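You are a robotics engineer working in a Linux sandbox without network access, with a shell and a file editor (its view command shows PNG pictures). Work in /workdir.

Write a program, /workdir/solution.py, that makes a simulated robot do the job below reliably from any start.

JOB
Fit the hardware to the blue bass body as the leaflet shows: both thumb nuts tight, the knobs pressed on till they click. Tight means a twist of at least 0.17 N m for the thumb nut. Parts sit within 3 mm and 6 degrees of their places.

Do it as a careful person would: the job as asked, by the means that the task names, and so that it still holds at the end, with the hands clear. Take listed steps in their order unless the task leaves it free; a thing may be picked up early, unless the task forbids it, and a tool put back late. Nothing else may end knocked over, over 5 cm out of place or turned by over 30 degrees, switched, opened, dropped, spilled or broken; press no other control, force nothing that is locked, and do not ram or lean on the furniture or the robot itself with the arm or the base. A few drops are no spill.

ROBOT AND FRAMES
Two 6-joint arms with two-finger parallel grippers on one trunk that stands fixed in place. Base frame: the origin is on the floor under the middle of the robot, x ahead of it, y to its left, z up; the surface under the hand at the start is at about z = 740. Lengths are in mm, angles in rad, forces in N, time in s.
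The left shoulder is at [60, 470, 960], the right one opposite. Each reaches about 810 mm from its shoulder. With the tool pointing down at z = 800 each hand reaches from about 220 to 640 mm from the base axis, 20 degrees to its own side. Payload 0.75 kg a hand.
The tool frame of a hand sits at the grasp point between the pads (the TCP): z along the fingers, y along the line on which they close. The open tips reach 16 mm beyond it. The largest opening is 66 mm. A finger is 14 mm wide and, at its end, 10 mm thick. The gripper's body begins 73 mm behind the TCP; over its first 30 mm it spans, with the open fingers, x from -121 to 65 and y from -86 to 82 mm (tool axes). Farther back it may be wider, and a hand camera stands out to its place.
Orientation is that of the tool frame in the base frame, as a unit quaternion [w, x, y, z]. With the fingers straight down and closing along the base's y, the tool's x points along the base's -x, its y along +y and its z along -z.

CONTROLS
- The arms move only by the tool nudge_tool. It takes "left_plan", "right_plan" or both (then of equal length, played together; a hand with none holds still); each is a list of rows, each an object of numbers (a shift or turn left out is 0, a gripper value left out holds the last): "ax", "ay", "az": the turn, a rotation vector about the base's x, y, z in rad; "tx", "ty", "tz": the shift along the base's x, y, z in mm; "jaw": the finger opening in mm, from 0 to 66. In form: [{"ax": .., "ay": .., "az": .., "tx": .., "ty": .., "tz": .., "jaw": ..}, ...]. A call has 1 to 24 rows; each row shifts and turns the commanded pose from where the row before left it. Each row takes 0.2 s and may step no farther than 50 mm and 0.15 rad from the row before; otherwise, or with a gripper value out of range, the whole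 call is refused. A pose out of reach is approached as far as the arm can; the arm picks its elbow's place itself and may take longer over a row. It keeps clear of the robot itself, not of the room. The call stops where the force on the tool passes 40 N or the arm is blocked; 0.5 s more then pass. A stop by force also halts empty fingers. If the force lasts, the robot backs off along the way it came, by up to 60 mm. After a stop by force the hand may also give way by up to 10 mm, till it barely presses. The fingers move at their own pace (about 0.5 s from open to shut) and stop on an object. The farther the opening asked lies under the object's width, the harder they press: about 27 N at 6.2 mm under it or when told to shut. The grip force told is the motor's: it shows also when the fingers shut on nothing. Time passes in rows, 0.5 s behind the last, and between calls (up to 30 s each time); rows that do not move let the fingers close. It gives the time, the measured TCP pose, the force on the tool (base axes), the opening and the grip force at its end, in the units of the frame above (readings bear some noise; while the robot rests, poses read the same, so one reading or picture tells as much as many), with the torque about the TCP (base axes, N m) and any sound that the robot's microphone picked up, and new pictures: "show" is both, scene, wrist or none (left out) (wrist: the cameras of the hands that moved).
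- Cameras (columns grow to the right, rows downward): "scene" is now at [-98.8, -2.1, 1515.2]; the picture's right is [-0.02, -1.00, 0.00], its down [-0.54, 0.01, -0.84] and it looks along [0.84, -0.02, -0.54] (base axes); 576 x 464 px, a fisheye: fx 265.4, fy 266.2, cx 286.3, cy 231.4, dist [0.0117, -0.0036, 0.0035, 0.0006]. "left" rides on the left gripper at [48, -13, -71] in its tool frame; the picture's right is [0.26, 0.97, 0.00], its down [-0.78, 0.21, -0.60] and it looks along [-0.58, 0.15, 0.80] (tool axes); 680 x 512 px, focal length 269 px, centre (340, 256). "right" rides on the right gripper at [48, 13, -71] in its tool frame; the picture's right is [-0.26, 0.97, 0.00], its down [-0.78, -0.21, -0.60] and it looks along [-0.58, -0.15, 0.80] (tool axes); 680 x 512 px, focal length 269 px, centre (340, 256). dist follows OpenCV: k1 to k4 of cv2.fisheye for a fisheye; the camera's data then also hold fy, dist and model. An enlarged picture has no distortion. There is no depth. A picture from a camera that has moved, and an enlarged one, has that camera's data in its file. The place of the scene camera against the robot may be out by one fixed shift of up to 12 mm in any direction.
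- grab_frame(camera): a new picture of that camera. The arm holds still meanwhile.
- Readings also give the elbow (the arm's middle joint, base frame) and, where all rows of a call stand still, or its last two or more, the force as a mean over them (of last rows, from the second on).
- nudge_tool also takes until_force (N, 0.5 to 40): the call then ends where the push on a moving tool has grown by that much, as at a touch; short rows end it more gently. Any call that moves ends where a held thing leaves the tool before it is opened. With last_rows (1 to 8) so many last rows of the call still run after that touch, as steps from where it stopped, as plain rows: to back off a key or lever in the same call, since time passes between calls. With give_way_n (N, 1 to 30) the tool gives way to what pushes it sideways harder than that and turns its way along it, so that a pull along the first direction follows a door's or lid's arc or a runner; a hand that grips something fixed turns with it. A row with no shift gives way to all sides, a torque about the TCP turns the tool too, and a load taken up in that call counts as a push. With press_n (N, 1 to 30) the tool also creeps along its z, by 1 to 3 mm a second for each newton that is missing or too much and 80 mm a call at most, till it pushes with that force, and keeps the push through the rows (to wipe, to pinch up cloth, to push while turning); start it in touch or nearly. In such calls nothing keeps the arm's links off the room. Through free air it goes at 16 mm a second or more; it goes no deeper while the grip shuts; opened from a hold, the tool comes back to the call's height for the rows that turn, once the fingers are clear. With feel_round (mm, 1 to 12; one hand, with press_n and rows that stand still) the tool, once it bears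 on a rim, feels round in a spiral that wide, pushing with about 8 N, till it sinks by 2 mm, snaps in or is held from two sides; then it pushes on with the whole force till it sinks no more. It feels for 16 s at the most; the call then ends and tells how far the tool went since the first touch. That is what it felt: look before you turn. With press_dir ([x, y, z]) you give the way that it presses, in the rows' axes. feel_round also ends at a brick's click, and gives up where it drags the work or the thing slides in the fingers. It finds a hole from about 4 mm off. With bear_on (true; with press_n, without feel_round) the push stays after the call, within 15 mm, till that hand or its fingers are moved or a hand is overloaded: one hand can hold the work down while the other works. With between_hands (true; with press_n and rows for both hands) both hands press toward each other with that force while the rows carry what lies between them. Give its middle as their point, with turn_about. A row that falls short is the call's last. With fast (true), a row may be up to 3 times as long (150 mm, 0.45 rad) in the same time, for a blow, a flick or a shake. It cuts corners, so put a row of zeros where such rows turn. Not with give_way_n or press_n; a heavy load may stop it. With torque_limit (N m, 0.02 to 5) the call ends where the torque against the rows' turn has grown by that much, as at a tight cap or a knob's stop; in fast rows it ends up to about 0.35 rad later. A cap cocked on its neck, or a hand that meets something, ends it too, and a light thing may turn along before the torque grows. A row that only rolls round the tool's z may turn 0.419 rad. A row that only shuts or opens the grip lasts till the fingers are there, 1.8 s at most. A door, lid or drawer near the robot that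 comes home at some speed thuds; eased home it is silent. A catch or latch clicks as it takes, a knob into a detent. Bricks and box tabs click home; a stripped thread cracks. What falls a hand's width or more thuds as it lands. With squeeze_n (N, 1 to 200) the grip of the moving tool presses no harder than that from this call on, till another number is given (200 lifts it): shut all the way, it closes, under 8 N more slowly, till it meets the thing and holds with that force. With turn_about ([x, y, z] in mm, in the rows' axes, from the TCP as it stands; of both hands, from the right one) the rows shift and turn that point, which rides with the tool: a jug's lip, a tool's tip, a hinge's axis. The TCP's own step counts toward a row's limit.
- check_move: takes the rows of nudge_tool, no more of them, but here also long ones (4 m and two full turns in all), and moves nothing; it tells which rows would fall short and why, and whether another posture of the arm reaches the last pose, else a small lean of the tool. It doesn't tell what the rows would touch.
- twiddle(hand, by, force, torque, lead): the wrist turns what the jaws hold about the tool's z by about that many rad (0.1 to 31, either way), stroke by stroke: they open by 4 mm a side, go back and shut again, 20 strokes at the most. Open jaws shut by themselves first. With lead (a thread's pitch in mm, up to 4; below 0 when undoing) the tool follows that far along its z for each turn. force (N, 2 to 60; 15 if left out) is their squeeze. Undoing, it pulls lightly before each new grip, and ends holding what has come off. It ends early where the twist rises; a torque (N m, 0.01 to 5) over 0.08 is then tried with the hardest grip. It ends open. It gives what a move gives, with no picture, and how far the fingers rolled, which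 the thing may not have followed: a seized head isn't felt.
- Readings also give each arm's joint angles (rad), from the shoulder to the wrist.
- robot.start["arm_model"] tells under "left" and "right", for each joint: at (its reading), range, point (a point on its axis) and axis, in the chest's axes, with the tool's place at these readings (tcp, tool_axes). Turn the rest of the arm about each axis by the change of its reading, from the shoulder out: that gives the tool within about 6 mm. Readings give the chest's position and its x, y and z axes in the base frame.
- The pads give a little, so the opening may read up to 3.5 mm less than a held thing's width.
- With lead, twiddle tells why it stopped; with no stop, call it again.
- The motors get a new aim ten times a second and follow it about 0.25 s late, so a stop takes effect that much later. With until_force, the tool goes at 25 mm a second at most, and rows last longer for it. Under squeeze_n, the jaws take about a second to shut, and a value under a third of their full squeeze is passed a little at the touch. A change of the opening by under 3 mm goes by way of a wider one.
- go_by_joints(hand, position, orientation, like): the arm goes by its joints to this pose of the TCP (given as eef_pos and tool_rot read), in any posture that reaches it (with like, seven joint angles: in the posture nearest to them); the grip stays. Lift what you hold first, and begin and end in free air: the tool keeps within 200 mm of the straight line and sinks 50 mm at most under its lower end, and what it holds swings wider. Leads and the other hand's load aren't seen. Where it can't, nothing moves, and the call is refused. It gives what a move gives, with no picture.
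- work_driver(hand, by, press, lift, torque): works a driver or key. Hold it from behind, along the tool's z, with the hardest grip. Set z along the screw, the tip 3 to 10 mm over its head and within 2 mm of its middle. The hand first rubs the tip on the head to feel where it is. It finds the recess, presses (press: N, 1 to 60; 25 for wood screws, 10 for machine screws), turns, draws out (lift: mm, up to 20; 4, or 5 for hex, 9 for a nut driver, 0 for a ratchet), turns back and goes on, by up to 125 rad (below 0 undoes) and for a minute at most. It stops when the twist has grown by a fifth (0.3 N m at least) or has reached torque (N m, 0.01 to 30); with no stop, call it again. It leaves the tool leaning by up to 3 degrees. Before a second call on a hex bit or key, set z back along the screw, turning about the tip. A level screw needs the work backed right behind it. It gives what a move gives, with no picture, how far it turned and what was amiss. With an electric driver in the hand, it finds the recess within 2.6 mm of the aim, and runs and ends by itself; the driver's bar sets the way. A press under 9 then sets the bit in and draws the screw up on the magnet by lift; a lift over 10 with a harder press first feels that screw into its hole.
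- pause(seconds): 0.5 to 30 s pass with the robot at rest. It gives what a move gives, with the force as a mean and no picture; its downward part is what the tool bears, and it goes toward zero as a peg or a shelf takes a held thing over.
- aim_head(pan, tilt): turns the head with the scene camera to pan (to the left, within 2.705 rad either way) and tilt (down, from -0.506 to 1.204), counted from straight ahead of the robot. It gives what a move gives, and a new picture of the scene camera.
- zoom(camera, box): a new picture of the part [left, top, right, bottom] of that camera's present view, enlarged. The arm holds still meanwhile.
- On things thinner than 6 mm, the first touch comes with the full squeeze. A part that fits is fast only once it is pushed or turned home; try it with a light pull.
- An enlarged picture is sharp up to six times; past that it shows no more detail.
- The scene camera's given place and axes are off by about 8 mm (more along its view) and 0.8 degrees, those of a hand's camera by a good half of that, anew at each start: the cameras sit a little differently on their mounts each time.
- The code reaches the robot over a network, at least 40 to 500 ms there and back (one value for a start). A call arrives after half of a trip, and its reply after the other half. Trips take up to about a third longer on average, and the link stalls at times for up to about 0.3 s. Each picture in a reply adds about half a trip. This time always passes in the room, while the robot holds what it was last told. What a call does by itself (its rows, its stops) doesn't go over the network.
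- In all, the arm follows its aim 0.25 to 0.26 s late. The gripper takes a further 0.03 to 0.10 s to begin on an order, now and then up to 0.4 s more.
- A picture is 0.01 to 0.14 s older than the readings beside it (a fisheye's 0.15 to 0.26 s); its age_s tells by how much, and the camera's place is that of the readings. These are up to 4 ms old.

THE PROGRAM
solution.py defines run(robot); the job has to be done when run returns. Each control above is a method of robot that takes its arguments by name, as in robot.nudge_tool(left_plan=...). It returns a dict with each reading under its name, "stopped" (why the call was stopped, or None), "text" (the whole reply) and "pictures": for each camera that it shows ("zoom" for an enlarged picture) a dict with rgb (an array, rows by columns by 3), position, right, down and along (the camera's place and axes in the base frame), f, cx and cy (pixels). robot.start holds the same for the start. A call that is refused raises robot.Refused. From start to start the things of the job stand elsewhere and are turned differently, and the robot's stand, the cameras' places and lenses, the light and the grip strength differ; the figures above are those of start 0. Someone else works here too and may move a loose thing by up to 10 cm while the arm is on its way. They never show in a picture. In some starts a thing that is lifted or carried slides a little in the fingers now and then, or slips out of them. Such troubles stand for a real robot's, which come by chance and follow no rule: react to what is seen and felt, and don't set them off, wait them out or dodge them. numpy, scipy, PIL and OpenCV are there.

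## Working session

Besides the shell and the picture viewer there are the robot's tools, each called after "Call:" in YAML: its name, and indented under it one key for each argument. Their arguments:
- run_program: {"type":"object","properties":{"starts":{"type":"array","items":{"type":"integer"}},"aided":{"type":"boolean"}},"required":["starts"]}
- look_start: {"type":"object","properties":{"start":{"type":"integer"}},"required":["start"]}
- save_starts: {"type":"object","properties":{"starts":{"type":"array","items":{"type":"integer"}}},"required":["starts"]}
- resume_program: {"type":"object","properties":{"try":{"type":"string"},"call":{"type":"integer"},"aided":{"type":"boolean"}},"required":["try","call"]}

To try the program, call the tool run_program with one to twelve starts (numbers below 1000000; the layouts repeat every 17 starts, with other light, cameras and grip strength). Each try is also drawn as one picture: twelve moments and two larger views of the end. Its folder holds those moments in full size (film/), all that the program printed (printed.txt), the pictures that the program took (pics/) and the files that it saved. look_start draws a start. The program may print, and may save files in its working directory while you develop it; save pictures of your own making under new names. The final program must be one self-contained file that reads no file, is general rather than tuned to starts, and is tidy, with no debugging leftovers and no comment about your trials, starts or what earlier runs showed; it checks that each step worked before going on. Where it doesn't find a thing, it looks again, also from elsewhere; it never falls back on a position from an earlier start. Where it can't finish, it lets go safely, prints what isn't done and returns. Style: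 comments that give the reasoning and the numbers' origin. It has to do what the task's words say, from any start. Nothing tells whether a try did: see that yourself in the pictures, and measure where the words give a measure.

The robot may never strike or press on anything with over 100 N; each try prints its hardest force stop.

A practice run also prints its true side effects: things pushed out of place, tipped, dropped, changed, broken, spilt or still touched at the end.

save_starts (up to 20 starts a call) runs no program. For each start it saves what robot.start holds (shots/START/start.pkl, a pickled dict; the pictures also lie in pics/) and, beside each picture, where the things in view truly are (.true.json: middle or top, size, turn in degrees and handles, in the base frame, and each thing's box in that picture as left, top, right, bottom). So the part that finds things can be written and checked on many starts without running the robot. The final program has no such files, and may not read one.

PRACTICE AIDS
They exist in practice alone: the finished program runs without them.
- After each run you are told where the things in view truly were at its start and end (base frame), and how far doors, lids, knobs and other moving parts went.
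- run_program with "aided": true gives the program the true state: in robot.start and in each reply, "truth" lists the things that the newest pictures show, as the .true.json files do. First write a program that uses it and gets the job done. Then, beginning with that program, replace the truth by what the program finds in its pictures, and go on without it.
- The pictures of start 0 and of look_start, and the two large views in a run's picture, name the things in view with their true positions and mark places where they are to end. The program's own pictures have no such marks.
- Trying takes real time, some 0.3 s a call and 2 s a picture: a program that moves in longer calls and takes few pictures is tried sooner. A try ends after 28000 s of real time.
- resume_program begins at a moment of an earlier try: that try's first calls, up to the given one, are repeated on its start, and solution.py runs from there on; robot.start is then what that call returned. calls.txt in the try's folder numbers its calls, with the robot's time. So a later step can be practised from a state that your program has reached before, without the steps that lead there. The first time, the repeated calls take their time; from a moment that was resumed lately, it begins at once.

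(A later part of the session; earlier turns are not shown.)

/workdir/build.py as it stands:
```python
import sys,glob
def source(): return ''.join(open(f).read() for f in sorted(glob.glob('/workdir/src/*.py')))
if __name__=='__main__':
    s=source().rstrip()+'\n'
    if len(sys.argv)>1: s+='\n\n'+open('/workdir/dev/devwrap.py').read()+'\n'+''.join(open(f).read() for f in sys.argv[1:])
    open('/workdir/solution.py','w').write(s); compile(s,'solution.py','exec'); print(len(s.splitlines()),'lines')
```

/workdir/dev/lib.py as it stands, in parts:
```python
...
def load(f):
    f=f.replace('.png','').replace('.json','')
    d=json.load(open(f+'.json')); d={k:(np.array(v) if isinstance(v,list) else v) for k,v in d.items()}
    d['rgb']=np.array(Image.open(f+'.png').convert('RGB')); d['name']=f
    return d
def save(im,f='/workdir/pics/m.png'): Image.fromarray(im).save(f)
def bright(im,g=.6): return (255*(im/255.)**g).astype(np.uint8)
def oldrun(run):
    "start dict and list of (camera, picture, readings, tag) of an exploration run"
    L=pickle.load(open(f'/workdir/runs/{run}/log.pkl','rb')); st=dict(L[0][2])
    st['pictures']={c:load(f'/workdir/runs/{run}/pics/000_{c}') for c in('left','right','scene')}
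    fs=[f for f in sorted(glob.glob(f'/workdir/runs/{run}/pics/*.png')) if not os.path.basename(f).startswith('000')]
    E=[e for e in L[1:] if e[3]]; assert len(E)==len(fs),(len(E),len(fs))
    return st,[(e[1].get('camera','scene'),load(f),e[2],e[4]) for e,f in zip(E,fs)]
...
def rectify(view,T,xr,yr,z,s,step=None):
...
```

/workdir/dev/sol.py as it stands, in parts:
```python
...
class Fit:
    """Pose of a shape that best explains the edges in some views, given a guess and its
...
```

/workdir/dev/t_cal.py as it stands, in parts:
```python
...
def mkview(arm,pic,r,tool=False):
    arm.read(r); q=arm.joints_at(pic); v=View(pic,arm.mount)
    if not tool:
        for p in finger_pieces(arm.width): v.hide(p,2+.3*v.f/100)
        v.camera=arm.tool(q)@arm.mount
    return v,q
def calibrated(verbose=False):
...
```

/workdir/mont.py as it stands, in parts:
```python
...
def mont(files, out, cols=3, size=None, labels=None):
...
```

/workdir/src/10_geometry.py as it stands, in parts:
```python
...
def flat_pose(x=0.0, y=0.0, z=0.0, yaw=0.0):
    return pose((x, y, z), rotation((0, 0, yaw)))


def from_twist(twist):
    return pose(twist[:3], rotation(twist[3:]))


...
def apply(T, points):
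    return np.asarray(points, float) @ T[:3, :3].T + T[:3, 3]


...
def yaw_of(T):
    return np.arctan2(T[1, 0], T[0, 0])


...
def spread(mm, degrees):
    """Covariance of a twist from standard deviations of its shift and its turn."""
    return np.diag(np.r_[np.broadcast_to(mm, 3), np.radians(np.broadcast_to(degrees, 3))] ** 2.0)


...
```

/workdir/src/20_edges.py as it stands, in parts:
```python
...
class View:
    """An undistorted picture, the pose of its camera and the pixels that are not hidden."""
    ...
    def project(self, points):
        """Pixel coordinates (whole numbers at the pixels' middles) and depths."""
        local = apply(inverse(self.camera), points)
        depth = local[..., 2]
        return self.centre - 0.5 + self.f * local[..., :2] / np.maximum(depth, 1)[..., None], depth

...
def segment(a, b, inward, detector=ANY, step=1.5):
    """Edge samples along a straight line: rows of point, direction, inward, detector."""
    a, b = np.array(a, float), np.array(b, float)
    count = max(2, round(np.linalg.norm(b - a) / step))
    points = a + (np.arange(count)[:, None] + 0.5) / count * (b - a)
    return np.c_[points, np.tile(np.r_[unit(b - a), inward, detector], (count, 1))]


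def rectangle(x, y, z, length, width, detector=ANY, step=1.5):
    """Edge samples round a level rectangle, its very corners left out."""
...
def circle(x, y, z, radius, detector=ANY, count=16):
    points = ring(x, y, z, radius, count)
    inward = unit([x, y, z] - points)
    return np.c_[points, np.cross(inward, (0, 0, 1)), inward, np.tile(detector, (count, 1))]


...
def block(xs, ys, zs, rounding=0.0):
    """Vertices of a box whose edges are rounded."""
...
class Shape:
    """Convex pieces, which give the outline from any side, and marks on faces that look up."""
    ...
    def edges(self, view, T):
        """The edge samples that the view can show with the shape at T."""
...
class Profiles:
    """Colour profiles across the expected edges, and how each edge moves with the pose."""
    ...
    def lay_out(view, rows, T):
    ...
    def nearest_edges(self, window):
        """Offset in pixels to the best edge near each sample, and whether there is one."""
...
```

```bash
cd /workdir; cat dev/explore.py mont.py; ls runs/005_start1 runs/005_start1/pics | head -120; ls start0/pics shots/1 shots/1/pics
```

```text
import numpy as np, pickle, time
from scipy.spatial.transform import Rotation as Rot
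DOWN=np.diag([-1.,1,-1])
def q2R(q): return Rot.from_quat([q[1],q[2],q[3],q[0]]).as_matrix()
def Rz(a): return Rot.from_rotvec([0,0,a]).as_matrix()
def Ry(a): return Rot.from_rotvec([0,a,0]).as_matrix()
def Rx(a): return Rot.from_rotvec([a,0,0]).as_matrix()
def tool(yaw=0,pitch=0,roll=0):
    "pitch>0: fingers point away from the camera's side (outward)"
    return Rz(np.radians(yaw))@Ry(-np.radians(pitch))@Rx(np.radians(roll))@DOWN
class Bot:
    def __init__(s,robot):
        s.r=robot; s.last=dict(robot.start); s.log=[]; s.npic=0
        s.cmd={h:(np.array(s.last[h+'_eef_pos'],float),q2R(s.last[h+'_tool_rot'])) for h in('left','right')}
        s.tag=''
        s.log.append(('start',{},{k:v for k,v in robot.start.items() if k!='pictures'},{},'',None))
    def call(s,name,**kw):
        t=time.time()
        r=getattr(s.r,name)(**kw)
        s.last.update({k:v for k,v in r.items()})
        pics={c:{k:v for k,v in p.items() if k!='rgb'} for c,p in r.get('pictures',{}).items()}
        s.log.append((name,kw,{k:v for k,v in s.last.items() if k not in('pictures','arm_model')},pics,s.tag,dict(s.cmd)))
        s.dt=time.time()-t
        return r
    def pose(s,h): return np.array(s.last[h+'_eef_pos'],float),q2R(s.last[h+'_tool_rot'])
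    def move(s,h,p,R=None,jaw=None,step=30,hold=0,**kw):
        p0,R0=s.cmd[h]; R=R0 if R is None else R
        d=np.array(p,float)-p0; w=Rot.from_matrix(R@R0.T).as_rotvec()
        n=int(max(1,np.ceil(np.linalg.norm(d)/step),np.ceil(np.linalg.norm(w)/0.12)))
        row=dict(tx=d[0]/n,ty=d[1]/n,tz=d[2]/n,ax=w[0]/n,ay=w[1]/n,az=w[2]/n)
        if jaw is not None: row['jaw']=jaw
        rows=[row]*n+[{}]*hold
        s.cmd[h]=(np.array(p,float),R)
        while rows:
            r=s.call('nudge_tool',**{h+'_plan':rows[:24]},**kw); rows=rows[24:]
        return r
    def err(s,h):
        p,R=s.pose(h); pc,Rc=s.cmd[h]
        return np.round(p-pc,1),np.round(np.degrees(Rot.from_matrix(R@Rc.T).as_rotvec()),2)
    def save(s): pickle.dump(s.log,open('log.pkl','wb'))
CAM={'left':np.array([48.,-13,-71]),'right':np.array([48.,13,-71])}
def proj(c,P):
    d=np.asarray(P,float)-c['position']; z=d@c['along']
    return np.stack([c['cx']+c['f']*(d@c['right'])/z,c['cy']+c['f']*(d@c['down'])/z],-1)
def look(b,h,P,dist,yaw,pitch,size,roll=0,full=True):
    R=tool(yaw,pitch,roll); a=R@(-CAM[h]/np.linalg.norm(CAM[h]))
    p=np.array(P)-a*dist-R@CAM[h]
    b.move(h,p,R,hold=2)
    r=b.call('grab_frame',camera=h); c=r['pictures'][h]
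    u=proj(c,P); w=size*c['f']/dist/2
    b.call('zoom',camera=h,box=[int(u[0]-w),int(u[1]-w*.753),int(u[0]+w),int(u[1]+w*.753)])
    print(b.tag,yaw,pitch,b.err(h))
import sys
from PIL import Image, ImageDraw
def mont(files, out, cols=3, size=None, labels=None):
    ims=[Image.open(f).convert('RGB') if isinstance(f,str) else Image.fromarray(f) for f in files]
    if size: ims=[i.resize((size, int(size*i.height/i.width)), Image.LANCZOS) for i in ims]
    w=max(i.width for i in ims); h=max(i.height for i in ims)
    rows=(len(ims)+cols-1)//cols
    M=Image.new('RGB',(w*cols,h*rows))
    for k,i in enumerate(ims):
        M.paste(i,((k%cols)*w,(k//cols)*h))
        l = labels[k] if labels else (files[k] if isinstance(files[k],str) else str(k))
        ImageDraw.Draw(M).text(((k%cols)*w+3,(k//cols)*h+3),str(l)[-40:],fill=(255,255,0))
    M.save(out)
if __name__=='__main__':
    mont(sys.argv[4:],sys.argv[1],int(sys.argv[2]),int(sys.argv[3]) or None)
runs/005_start1:
calls.txt
film
film.png
log.pkl
pics
printed.txt
solution.py

runs/005_start1/pics:
000_left.json
000_left.png
000_right.json
000_right.png
000_scene.json
000_scene.png
001_scene.json
001_scene.png
002_zoom.json
002_zoom.png
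006_right.json
006_right.png
007_zoom.json
007_zoom.png
009_right.json
009_right.png
011_zoom.json
011_zoom.png
015_right.json
015_right.png
016_zoom.json
016_zoom.png
019_right.json
019_right.png
020_zoom.json
020_zoom.png
022_right.json
022_right.png
023_zoom.json
023_zoom.png
026_right.json
026_right.png
027_zoom.json
027_zoom.png
030_right.json
030_right.png
031_zoom.json
031_zoom.png
033_right.json
033_right.png
034_zoom.json
034_zoom.png
037_right.json
037_right.png
038_zoom.json
038_zoom.png
041_right.json
041_right.png
042_zoom.json
042_zoom.png
044_right.json
044_right.png
045_zoom.json
045_zoom.png
048_right.json
048_right.png
049_zoom.json
049_zoom.png
051_right.json
051_right.png
052_zoom.json
052_zoom.png
055_right.json
055_right.png
056_zoom.json
056_zoom.png
060_right.json
060_right.png
061_zoom.json
061_zoom.png
063_right.json
063_right.png
064_zoom.json
064_zoom.png
067_right.json
067_right.png
068_zoom.json
068_zoom.png
070_right.json
070_right.png
071_zoom.json
071_zoom.png
075_left.json
075_left.png
076_zoom.json
076_zoom.png
079_left.json
079_left.png
080_zoom.json
080_zoom.png
082_left.json
082_left.png
083_zoom.json
083_zoom.png
086_left.json
086_left.png
087_zoom.json
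087_zoom.png
090_left.json
090_left.png
091_zoom.json
091_zoom.png
093_left.json
093_left.png
094_zoom.json
094_zoom.png
097_left.json
097_left.png
098_zoom.json
098_zoom.png
shots/1:
pics
start.pkl

shots/1/pics:
000_left.json
000_left.png
000_left.true.json
000_right.json
000_right.png
000_right.true.json
000_scene.json
000_scene.png
000_scene.true.json

start0/pics:
000_left.json
000_left.png
000_right.json
000_right.png
000_scene.json
000_scene.png
```

View /workdir/start0/pics/000_scene.png

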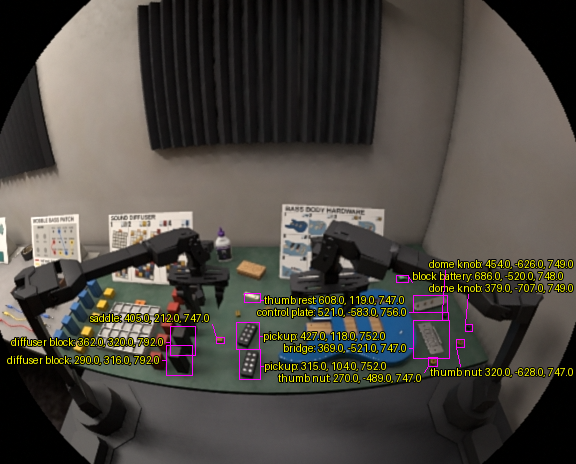

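View /workdir/runs/005_start1/pics/002_zoom.png

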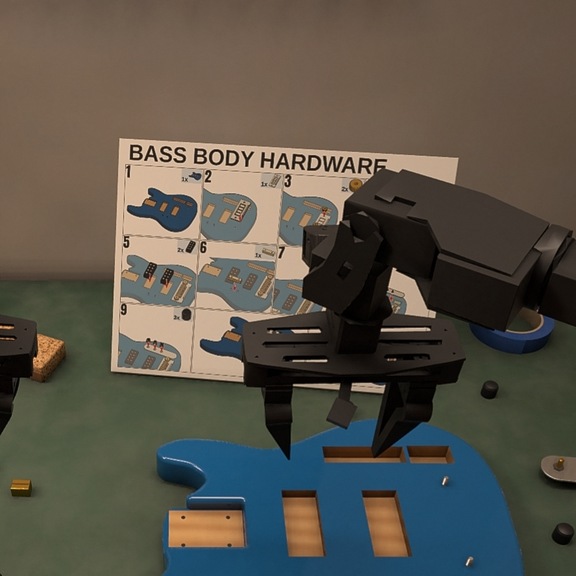

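```bash
cd /workdir/dev; cat > t0.py <<'E'
from lib import *
st,P=oldrun('005_start1')
for k,(c,p,r,tag) in enumerate(P): print(k,c,p['name'][-12:],tag,round(p['f']),p['rgb'].shape, p['position'])
Z=[p for c,p,r,t in P[2:] if 'zoom' in p['name']]
mont([bright(p['rgb'],.7) for p in Z],'/workdir/pics/m.png',5,340,[p['name'][-8:] for p in Z])
E
python3 t0.py; ls ../runs/002_start0/pics ../runs/003_start1/pics | head -60
```

```text
0 scene cs/001_scene  265 (464, 576, 3) [-110.6   -0.1 1492. ]
1 scene ics/002_zoom  806 (576, 576, 3) [-110.6   -0.1 1492. ]
2 right cs/006_right bridge 269 (512, 680, 3) [ 329.  -430.9  917.3]
3 right ics/007_zoom bridge 576 (512, 680, 3) [ 329.1 -430.9  917.3]
4 right cs/009_right bridge 269 (512, 680, 3) [ 286.5 -542.8  889.2]
5 right ics/011_zoom bridge 578 (512, 680, 3) [ 286.4 -542.8  889.2]
6 right cs/015_right bridge 269 (512, 680, 3) [ 364.8 -365.6  889.6]
7 right ics/016_zoom bridge 578 (512, 680, 3) [ 364.9 -365.6  889.7]
8 right cs/019_right bridge 269 (512, 680, 3) [ 232.6 -429.7  889.6]
9 right ics/020_zoom bridge 576 (512, 680, 3) [ 232.6 -429.7  889.6]
10 right cs/022_right battery 269 (512, 680, 3) [ 408.8 -550.2  903.8]
11 right ics/023_zoom battery 924 (512, 680, 3) [ 408.9 -550.2  903.8]
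12 right cs/026_right battery 269 (512, 680, 3) [ 365.2 -633.6  876.8]
13 right ics/027_zoom battery 924 (512, 680, 3) [ 365.2 -633.6  876.8]
14 right cs/030_right battery 269 (512, 680, 3) [ 393.6 -490.7  872.9]
15 right ics/031_zoom battery 924 (512, 680, 3) [ 393.6 -490.7  872.9]
16 right cs/033_right nut 269 (512, 680, 3) [ 458.5 -527.7  902.4]
17 right ics/034_zoom nut 1275 (512, 680, 3) [ 458.6 -527.7  902.4]
18 right cs/037_right nut 269 (512, 680, 3) [ 350.3 -526.   858.4]
19 right ics/038_zoom nut 1275 (512, 680, 3) [ 350.2 -526.   858.4]
20 right cs/041_right knob 269 (512, 680, 3) [ 448.1 -402.8  902.6]
21 right ics/042_zoom knob 1275 (512, 680, 3) [ 448.2 -402.8  902.6]
22 right cs/044_right knob 269 (512, 680, 3) [ 340.4 -404.   857.4]
23 right ics/045_zoom knob 1275 (512, 680, 3) [ 340.4 -404.   857.4]
24 right cs/048_right plate 269 (512, 680, 3) [ 495.7 -482.4  940.1]
25 right ics/049_zoom plate 538 (512, 680, 3) [ 495.7 -482.4  940.1]
26 right cs/051_right plate 269 (512, 680, 3) [ 386.  -483.2  874.3]
27 right ics/052_zoom plate 538 (512, 680, 3) [ 385.9 -483.2  874.3]
28 right cs/055_right plate 269 (512, 680, 3) [ 457.6 -623.   888.7]
29 right ics/056_zoom plate 538 (512, 680, 3) [ 457.7 -623.   888.7]
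30 right cs/060_right stud 269 (512, 680, 3) [ 320.8 -272.8  905.1]
31 right ics/061_zoom stud 1108 (512, 680, 3) [ 320.7 -272.8  905. ]
32 right cs/063_right pins 269 (512, 680, 3) [ 290.7 -136.8  894.4]
33 right ics/064_zoom pins 883 (512, 680, 3) [ 290.7 -136.7  894.4]
34 right cs/067_right cav 269 (512, 680, 3) [ 512.9 -218.9  949.2]
35 right ics/068_zoom cav 526 (512, 680, 3) [ 513.  -218.9  949.7]
36 right cs/070_right cav 269 (512, 680, 3) [ 442.7 -218.4  912.7]
37 right ics/071_zoom cav 526 (512, 680, 3) [ 442.7 -218.4  912.8]
38 left ics/075_left saddle 269 (512, 680, 3) [476.5 171.3 894.1]
39 left ics/076_zoom saddle 1270 (512, 680, 3) [476.5 171.3 894.1]
40 left ics/079_left saddle 269 (512, 680, 3) [406.8 176.5 846. ]
41 left ics/080_zoom saddle 1275 (512, 680, 3) [406.9 176.4 846.2]
42 left ics/082_left saddle 269 (512, 680, 3) [475.  274.4 874.2]
43 left ics/083_zoom saddle 1275 (512, 680, 3) [475.1 274.4 874.3]
44 left ics/086_left pickup 269 (512, 680, 3) [361.6 209.9 935. ]
45 left ics/087_zoom pickup 858 (512, 680, 3) [361.6 209.9 935.1]
46 left ics/090_left pickup 269 (512, 680, 3) [226.5 210.9 887.6]
47 left ics/091_zoom pickup 858 (512, 680, 3) [226.4 211.  887.6]
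48 left ics/093_left rest 269 (512, 680, 3) [486.5 322.9 949.3]
49 left ics/094_zoom rest 1136 (512, 680, 3) [486.6 322.9 949.3]
50 left ics/097_left rest 269 (512, 680, 3) [450.9 445.8 908.6]
51 left ics/098_zoom rest 1129 (512, 680, 3) [450.9 445.8 908.7]
52 scene cs/102_scene rest 265 (464, 576, 3) [-110.6   -0.1 1492. ]
53 scene ics/103_zoom rest 426 (576, 576, 3) [-110.6   -0.1 1492. ]
../runs/002_start0/pics:
000_left.json
000_left.png
000_right.json
000_right.png
000_scene.json
000_scene.png
001_zoom.json
001_zoom.png
002_zoom.json
002_zoom.png
003_zoom.json
003_zoom.png
004_zoom.json
004_zoom.png
005_zoom.json
005_zoom.png
006_zoom.json
006_zoom.png

../runs/003_start1/pics:
000_left.json
000_left.png
000_right.json
000_right.png
000_scene.json
000_scene.png
```

View /workdir/pics/m.png

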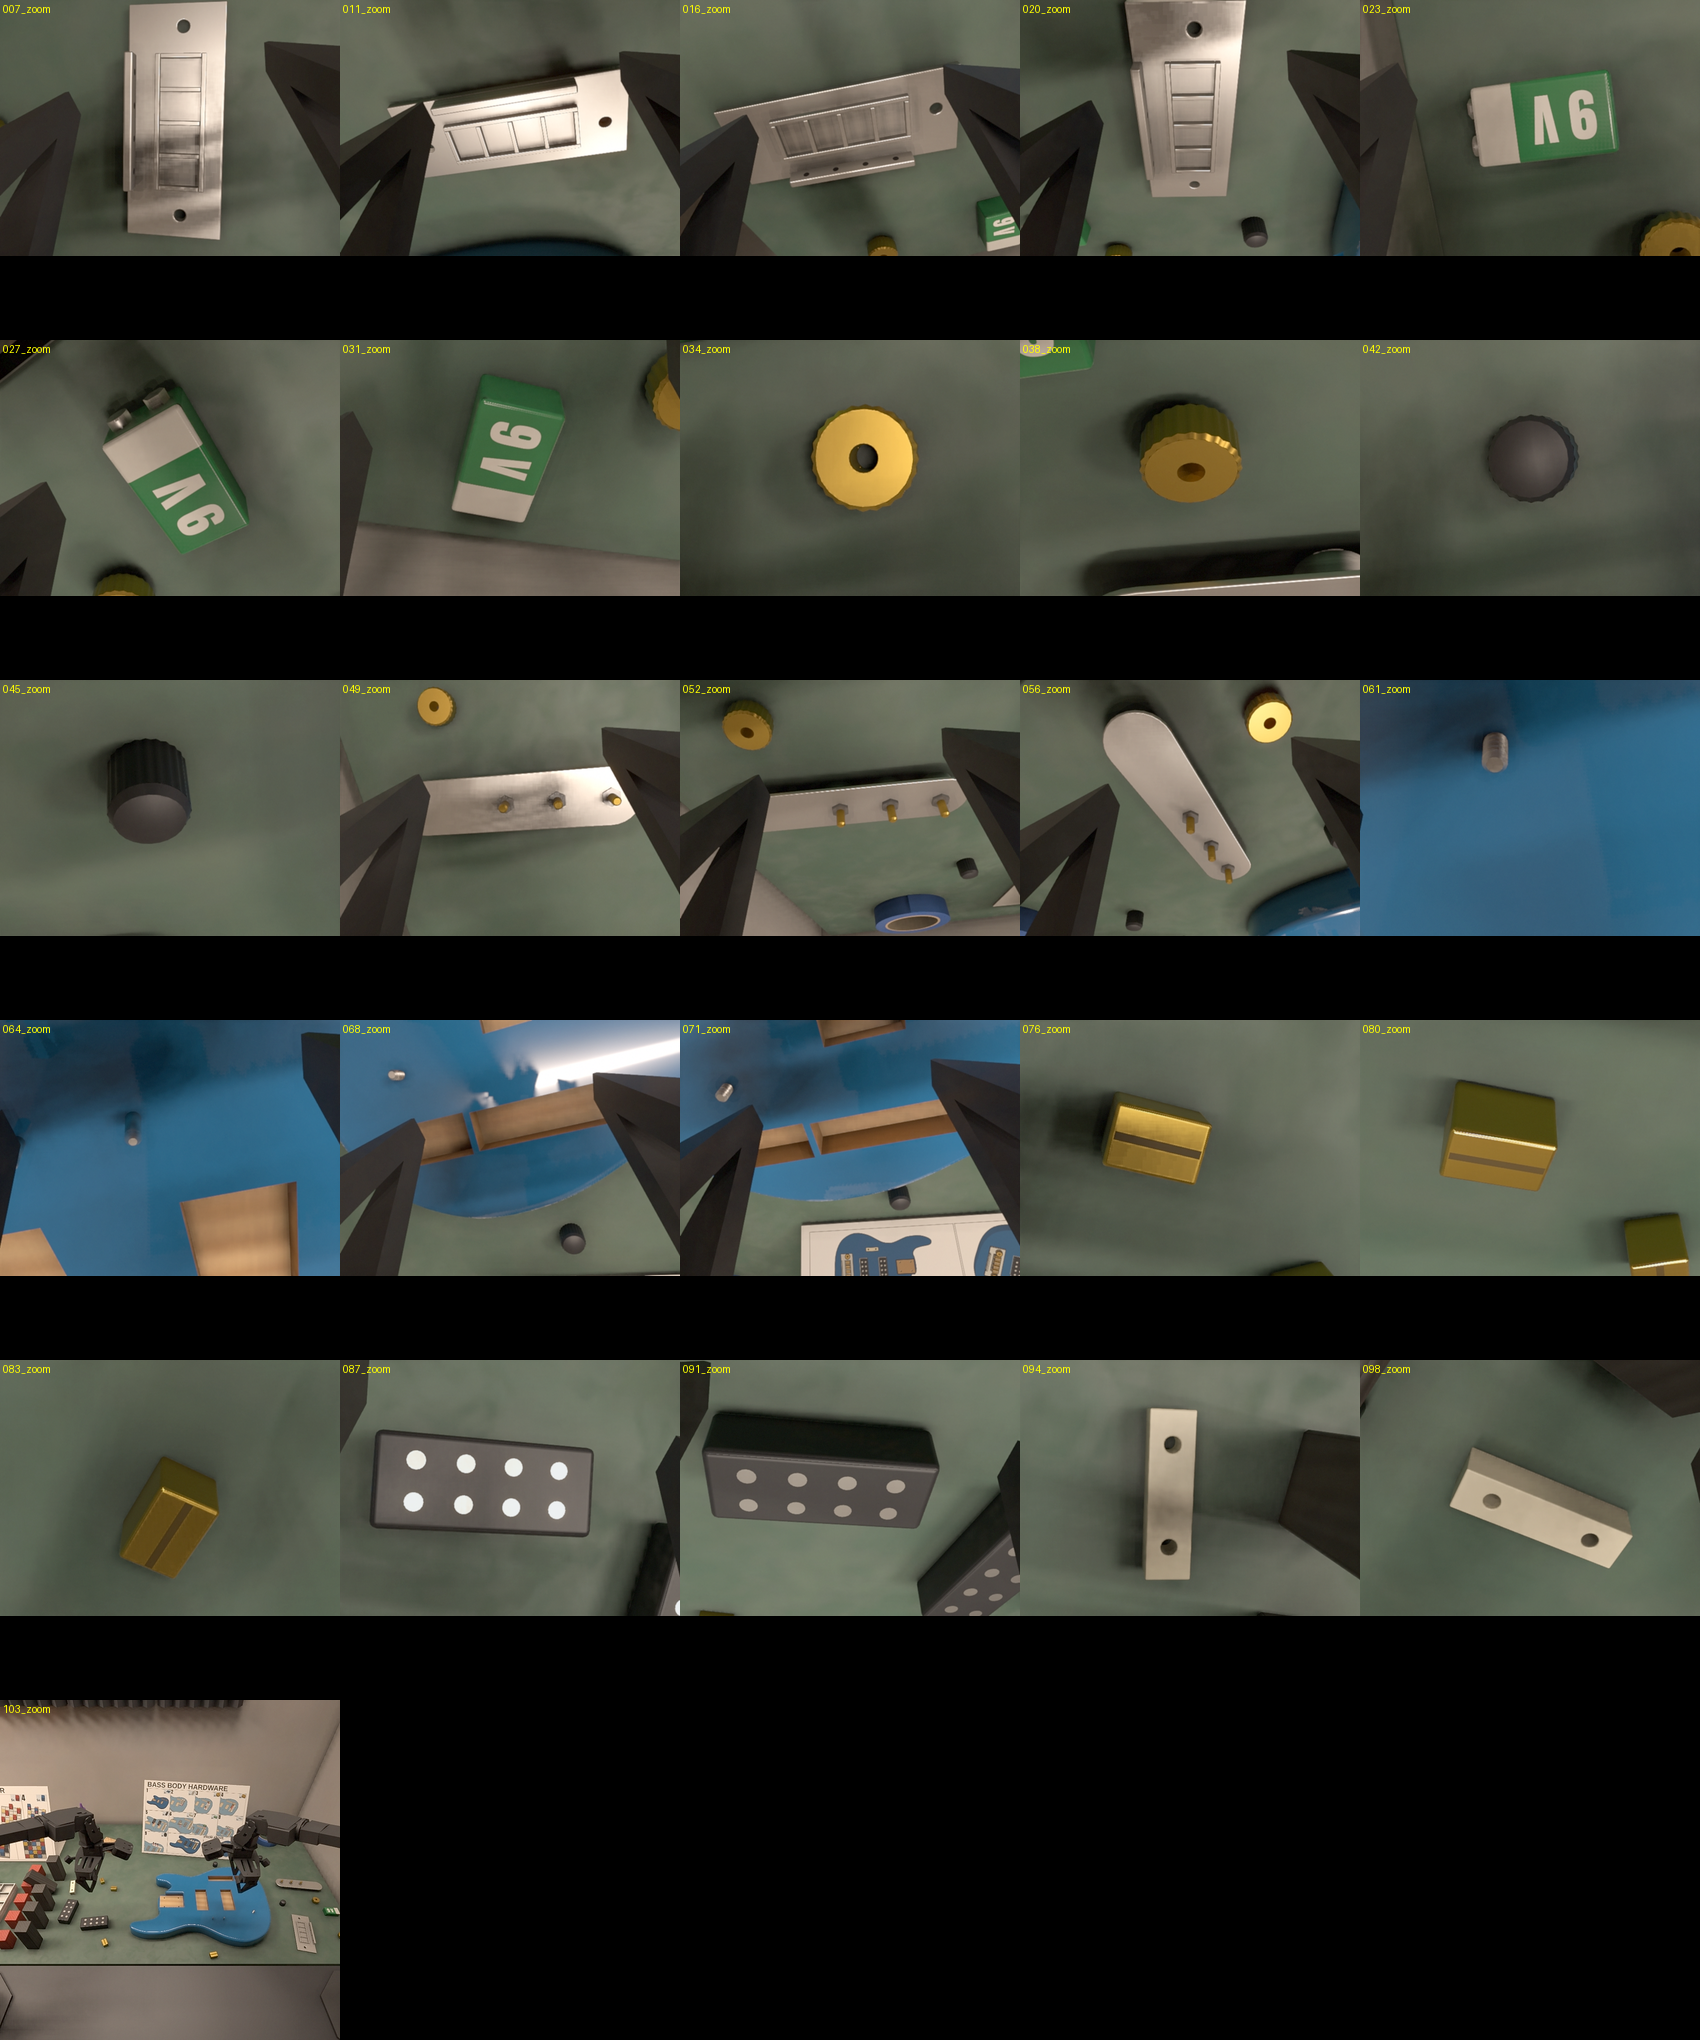

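```bash
cd /workdir; python3 mont.py pics/m2.png 3 0 runs/002_start0/pics/00[1-6]_zoom.png; ls pics
```

```text
all_scene.png
leaf.png
leaf_all.png
m.png
m2.png
m3.png
```

View /workdir/pics/leaf.png

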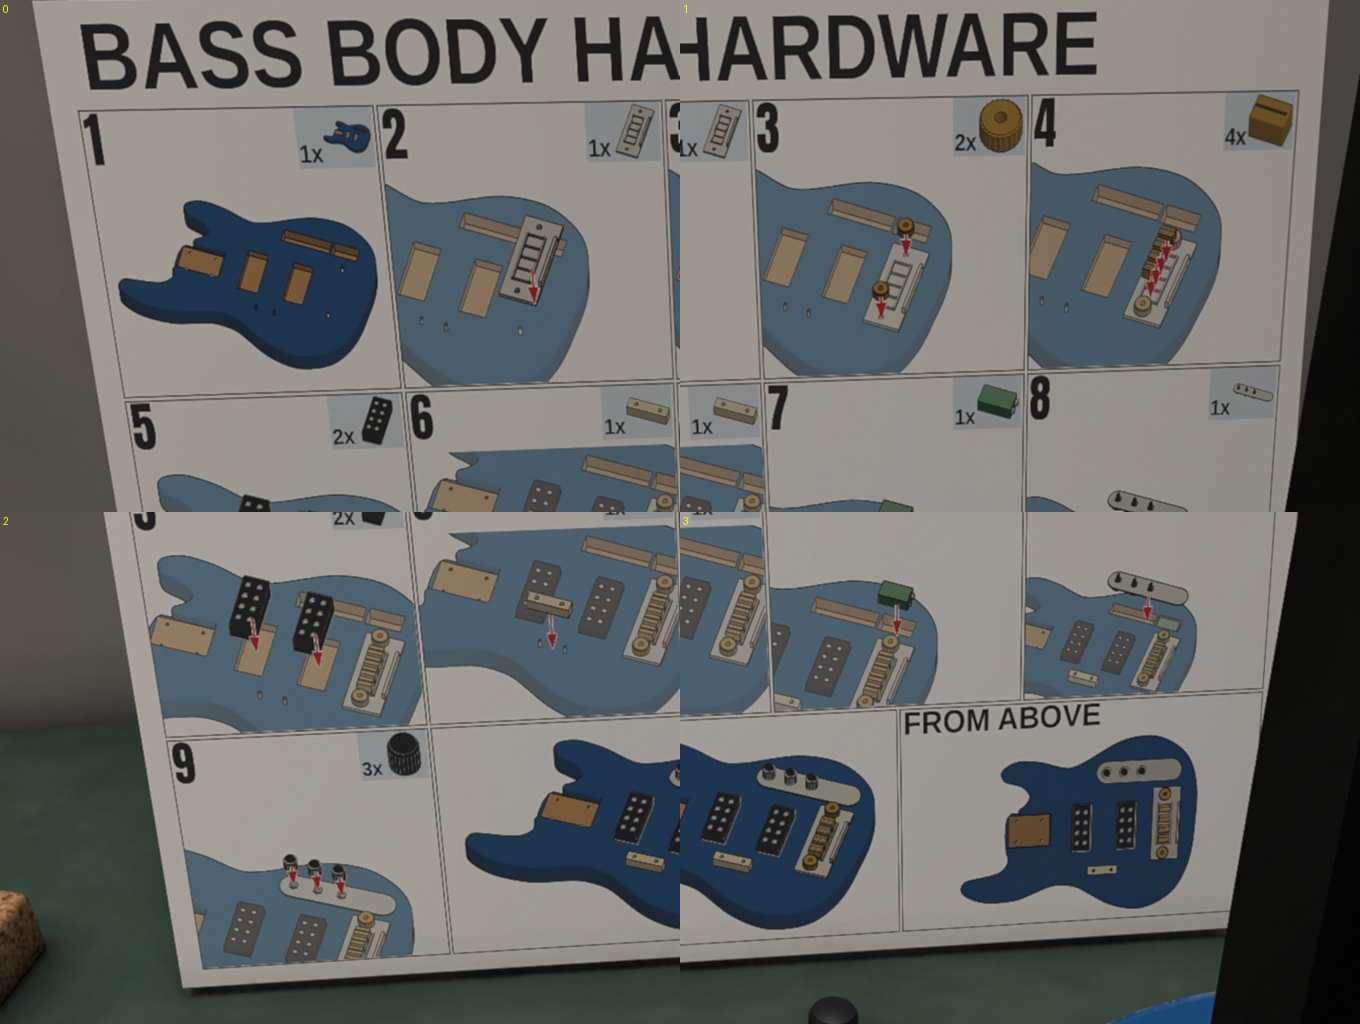

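```bash
cd /workdir/dev; cat > t1.py <<'E'
from t_cal import *
arms,C=calibrated()
st,P=oldrun('005_start1')
V={}
for k,(c,p,r,tag) in enumerate(P):
    if c in arms:
        v,q=mkview(arms[c],p,r); V[int(p['name'].split('/')[-1][:3])]=v
pickle.dump((V,C.body),open('views5.pkl','wb'))
print(C.body)
T=json.load(open('../truth_all.json'))
print(T['1'] if '1' in T else T[1])
E
python3 t1.py
```

```text
[[   1.      0.     -0.    442.95]
 [  -0.      1.      0.   -215.55]
 [   0.     -0.      1.    782.27]
 [   0.      0.      0.      1.  ]]
[{'name': 'pickup', 'centre': [359.0, 238.0, 752.0], 'size': [38.0, 89.0, 25.0], 'yaw': -173.0, 'tilt': 0, 'foot_top_z': [740.0, 765.0], 'box': [316, 84, 409, 140]}, {'name': 'pickup', 'centre': [407.0, 338.0, 752.0], 'size': [38.0, 89.0, 25.0], 'yaw': -99.0, 'tilt': 0, 'foot_top_z': [740.0, 765.0], 'box': [395, 134, 467, 218]}, {'name': 'bridge', 'centre': [329.0, -453.0, 747.0], 'size': [56.0, 136.0, 15.0], 'yaw': -102.0, 'tilt': 0, 'foot_top_z': [740.0, 755.0]}, {'name': 'saddle', 'centre': [249.0, -145.0, 747.0], 'size': [22.0, 15.0, 15.0], 'yaw': -79.0, 'tilt': 0, 'foot_top_z': [740.0, 755.0]}, {'name': 'saddle', 'centre': [290.0, 193.0, 747.0], 'size': [22.0, 15.0, 15.0], 'yaw': 27.0, 'tilt': 0, 'foot_top_z': [740.0, 755.0], 'box': [323, 0, 346, 29]}, {'name': 'saddle', 'centre': [553.0, 247.0, 747.0], 'size': [22.0, 15.0, 15.0], 'yaw': -156.0, 'tilt': 0, 'foot_top_z': [740.0, 755.0], 'box': [321, 251, 334, 270]}, {'name': 'saddle', 'centre': [514.0, 196.0, 747.0], 'size': [22.0, 15.0, 15.0], 'yaw': -93.0, 'tilt': 0, 'foot_top_z': [740.0, 755.0], 'box': [287, 223, 306, 240]}, {'name': 'block battery', 'centre': [408.0, -581.0, 748.0], 'size': [48.0, 26.0, 17.0], 'yaw': -94.0, 'tilt': 0, 'foot_top_z': [740.0, 757.0]}, {'name': 'control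 plate', 'centre': [532.0, -509.0, 756.0], 'size': [170.0, 40.0, 31.0], 'yaw': -97.0, 'tilt': 0, 'foot_top_z': [740.0, 771.0]}, {'name': 'thumb rest', 'centre': [520.0, 353.0, 747.0], 'size': [60.0, 16.0, 15.0], 'yaw': 10.0, 'tilt': 0, 'foot_top_z': [740.0, 755.0], 'box': [393, 234, 415, 273]}, {'name': 'thumb nut', 'centre': [458.0, -546.0, 747.0], 'size': [24.0, 24.0, 15.0], 'yaw': 108.0, 'tilt': 0, 'foot_top_z': [740.0, 755.0]}, {'name': 'thumb nut', 'centre': [315.0, -572.0, 747.0], 'size': [24.0, 24.0, 15.0], 'yaw': -13.0, 'tilt': 0, 'foot_top_z': [740.0, 755.0]}, {'name': 'dome knob', 'centre': [646.0, -207.0, 749.0], 'size': [20.0, 20.0, 19.0], 'yaw': 108.0, 'tilt': 0, 'foot_top_z': [740.0, 759.0]}, {'name': 'dome knob', 'centre': [447.0, -422.0, 749.0], 'size': [20.0, 20.0, 19.0], 'yaw': 124.0, 'tilt': 0, 'foot_top_z': [740.0, 759.0]}, {'name': 'bass body', 'centre': [439.0, -120.0, 767.0], 'size': [472.0, 324.0, 54.0], 'yaw': -90.0, 'tilt': 0, 'foot_top_z': [740.0, 794.0], 'box': [0, 0, 239, 186]}, {'name': 'diffuser block', 'centre': [362.0, 420.0, 792.0], 'size': [38.0, 38.0, 105.0], 'yaw': -92.0, 'tilt': 0, 'foot_top_z': [740.0, 845.0], 'box': [481, 134, 599, 208]}]
```

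```bash
cd /workdir/dev; cat > t2.py <<'E'
from lib import *
V,B=pickle.load(open('views5.pkl','rb'))
z0=B[2,3]-44
T=flat_pose(329+1,-453-6,z0,np.radians(-102+90))
ims=[bright(rectify(V[k],T,(-74,74),(-40,40),3,6,10),.9) for k in (7,11,16,20)]
M=np.vstack([np.hstack(ims[:2]),np.hstack(ims[2:])]); save(M)
E
python3 t2.py
```

```text
(no output)
```

View /workdir/pics/m.png

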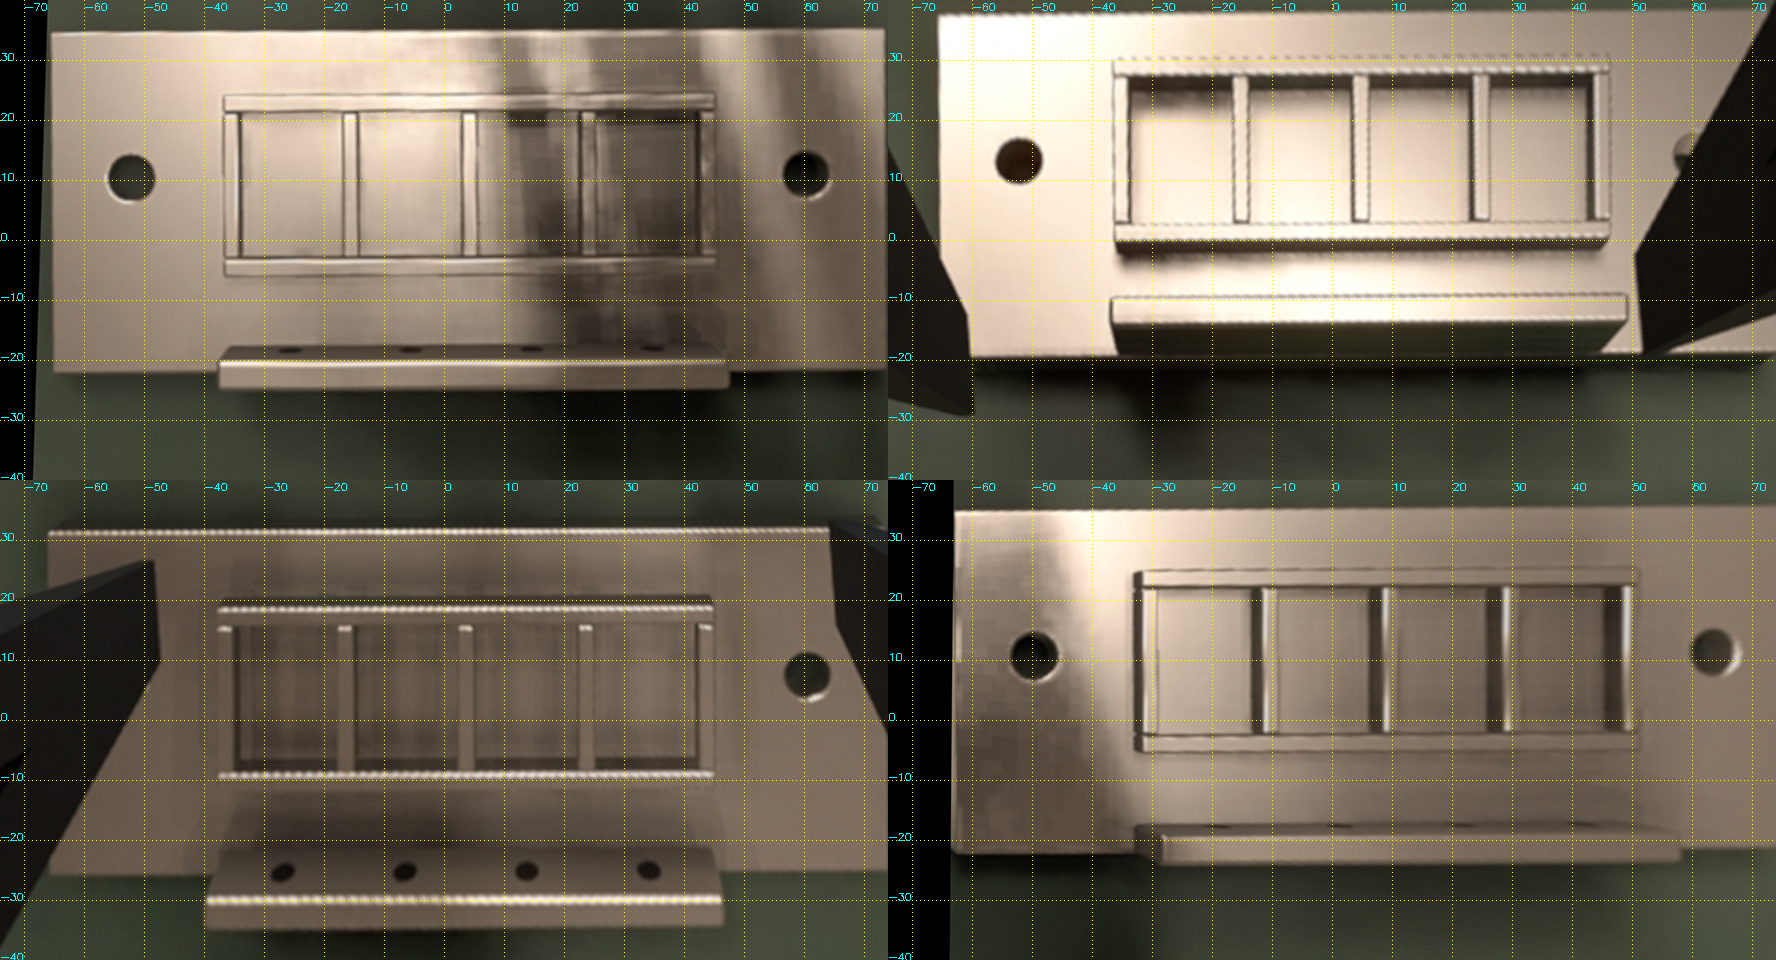

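```bash
cd /workdir/dev; cat > pfit.py <<'E'
from lib import *
from scipy.spatial import cKDTree
def refine(views,make,p,T,free=(0,1,2,5),shift=.3,iters=8,fixed=(),first=spread(4,(.01,.01,3)),verbose=True):
    "fit shape parameters p (dict) and pose; each view may shift a little"
    names=[k for k in p if k not in fixed]; p=dict(p)
    if first is not None: T=Fit(views,make(**p),T,first).T
    sh=np.zeros((len(views),2))
    for it in range(iters):
        win=max(1.3,4-it*.6); rows=[];rhs=[]
        S=make(**p); S2=[make(**{**p,n:p[n]+.05}) for n in names]
        for k,v in enumerate(views):
            v2=View.__new__(View); v2.__dict__=dict(v.__dict__); v2.centre=v.centre+sh[k]
            pr=Profiles([v2],S,T,spread(1e-3,1e-3)*0); 
            if pr.count<5: continue
            pr=Profiles([v2],S,T,spread(3*win/v.f*150/3.2,1e-3))
            off,found=pr.nearest_edges(win)
            cols=[pr.J[:,list(free)]]
            for s2 in S2:
                e=s2.edges(v2,T); _,px,nn,_=Profiles.lay_out(v2,e,T)
                _,i=cKDTree(np.c_[e[:,:3],5*nn]).query(np.c_[pr.rows[:,:3],5*pr.normals])
                d=((px[i]-pr.pixels)*(nn[i]+pr.normals)/2).sum(1)/.05
                d[abs(d)>3*v.f/100]=0
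                cols.append(d[:,None])
            Z=np.zeros((pr.count,2*len(views))); Z[:,2*k:2*k+2]=pr.normals
            w=np.sqrt(found/(1+(off/(.6*win))**2)**2)
            rows.append(np.hstack(cols+[Z])*w[:,None]); rhs.append(off*w)
        A=np.vstack(rows); b=np.concatenate(rhs); n=A.shape[1]
        pri=np.r_[[1e-3]*(len(free)+len(names)),np.repeat([150/(shift*v.f) for v in views],2)**2*4]
        x0=np.r_[np.zeros(len(free)+len(names)),sh.ravel()]
        N=A.T@A+np.diag(pri); x=np.linalg.solve(N+.3*np.eye(n),A.T@b-pri*x0)
        tw=np.zeros(6); tw[list(free)]=x[:len(free)]; T=T@from_twist(tw)
        for nme,d in zip(names,x[len(free):]): p[nme]+=d
        sh+=x[len(free)+len(names):].reshape(-1,2)
    sd=np.sqrt(np.diag(np.linalg.inv(N)))[len(free):]
    if verbose: print('T',T[:3,3],round(np.degrees(yaw_of(T)),2),'rms',round(np.sqrt((b**2).mean()),2),{k:'%.2f(%.2f)'%(p[k],s) for k,s in zip(names,sd)},'shifts',sh.ravel())
    return p,T
def show(views,S,T,cols=2,g=.8,size=None):
    ims=[]
    for v in views:
        im=bright(v.rgb,g).copy()
        for u in v.project(apply(T,S.edges(v,T)[:,:3]))[0]: cv2.circle(im,tuple((u*16).round().astype(int)),12,(255,0,0),-1,cv2.LINE_AA,4)
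        ims.append(im)
    return ims
def sheet(ims,cols,f='/workdir/pics/m.png'):
    h=max(i.shape[0] for i in ims); w=max(i.shape[1] for i in ims)
    ims=[np.pad(i,((0,h-i.shape[0]),(0,w-i.shape[1]),(0,0))) for i in ims]
    ims+= [0*ims[0]]*(-len(ims)%cols)
    save(np.vstack([np.hstack(ims[k:k+cols]) for k in range(0,len(ims),cols)]),f)
E
cat > t3.py <<'E'
from pfit import *
V,B=pickle.load(open('views5.pkl','rb'))
def bridge(L,W,t,hx,hy,hr,wl,wt,wh,pitch,dw,rh,ri,ro):
    m=[circle(s*hx,hy,t,hr,count=24) for s in(-1,1)]
    for k in range(5):
        for s in(-1,1): m.append(segment(((k-2)*pitch+s*dw/2,hy-ri+1,rh),((k-2)*pitch+s*dw/2,hy+ri-1,rh),(1,0,0)))
    for y in(-ro,-ri,ri,ro): m.append(segment((-38,hy+y,rh),(38,hy+y,rh),(0,1,0)))
    m.append(rectangle(0,-W/2+wt/2,wh,wl,wt))
    m.append(rectangle(0,0,t,L,W))
    return Shape([],m,screens=[block((-wl/2+1,wl/2-1),(-W/2+1,-W/2+wt-1),(0,wh-.5))])
vs=[V[k] for k in(7,11,16,20)]
p=dict(L=136,W=56,t=3,hx=56,hy=4,hr=3.8,wl=77,wt=4,wh=15,pitch=19,dw=2.5,rh=7,ri=11.7,ro=14.5)
T=flat_pose(329+1+5.5,-453-6+5.3,741.6,np.radians(-102+90))
p,T=refine(vs,bridge,p,T,fixed=('t',),iters=12)
sheet(show(vs,bridge(**p),T),2)
E
python3 t3.py
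```

```text
T [ 335.34 -453.21  742.43] -11.65 rms 0.26 {'L': '135.52(0.12)', 'W': '55.50(0.05)', 'hx': '54.90(0.07)', 'hy': '3.60(0.02)', 'hr': '3.80(0.04)', 'wl': '77.63(0.26)', 'wt': '3.71(0.04)', 'wh': '13.39(0.07)', 'pitch': '18.98(0.02)', 'dw': '1.87(0.03)', 'rh': '6.03(0.05)', 'ri': '11.67(0.02)', 'ro': '14.49(0.02)'} shifts [ 0.69 -0.41  1.31 -0.2   0.96  0.87 -0.16  0.35]
```

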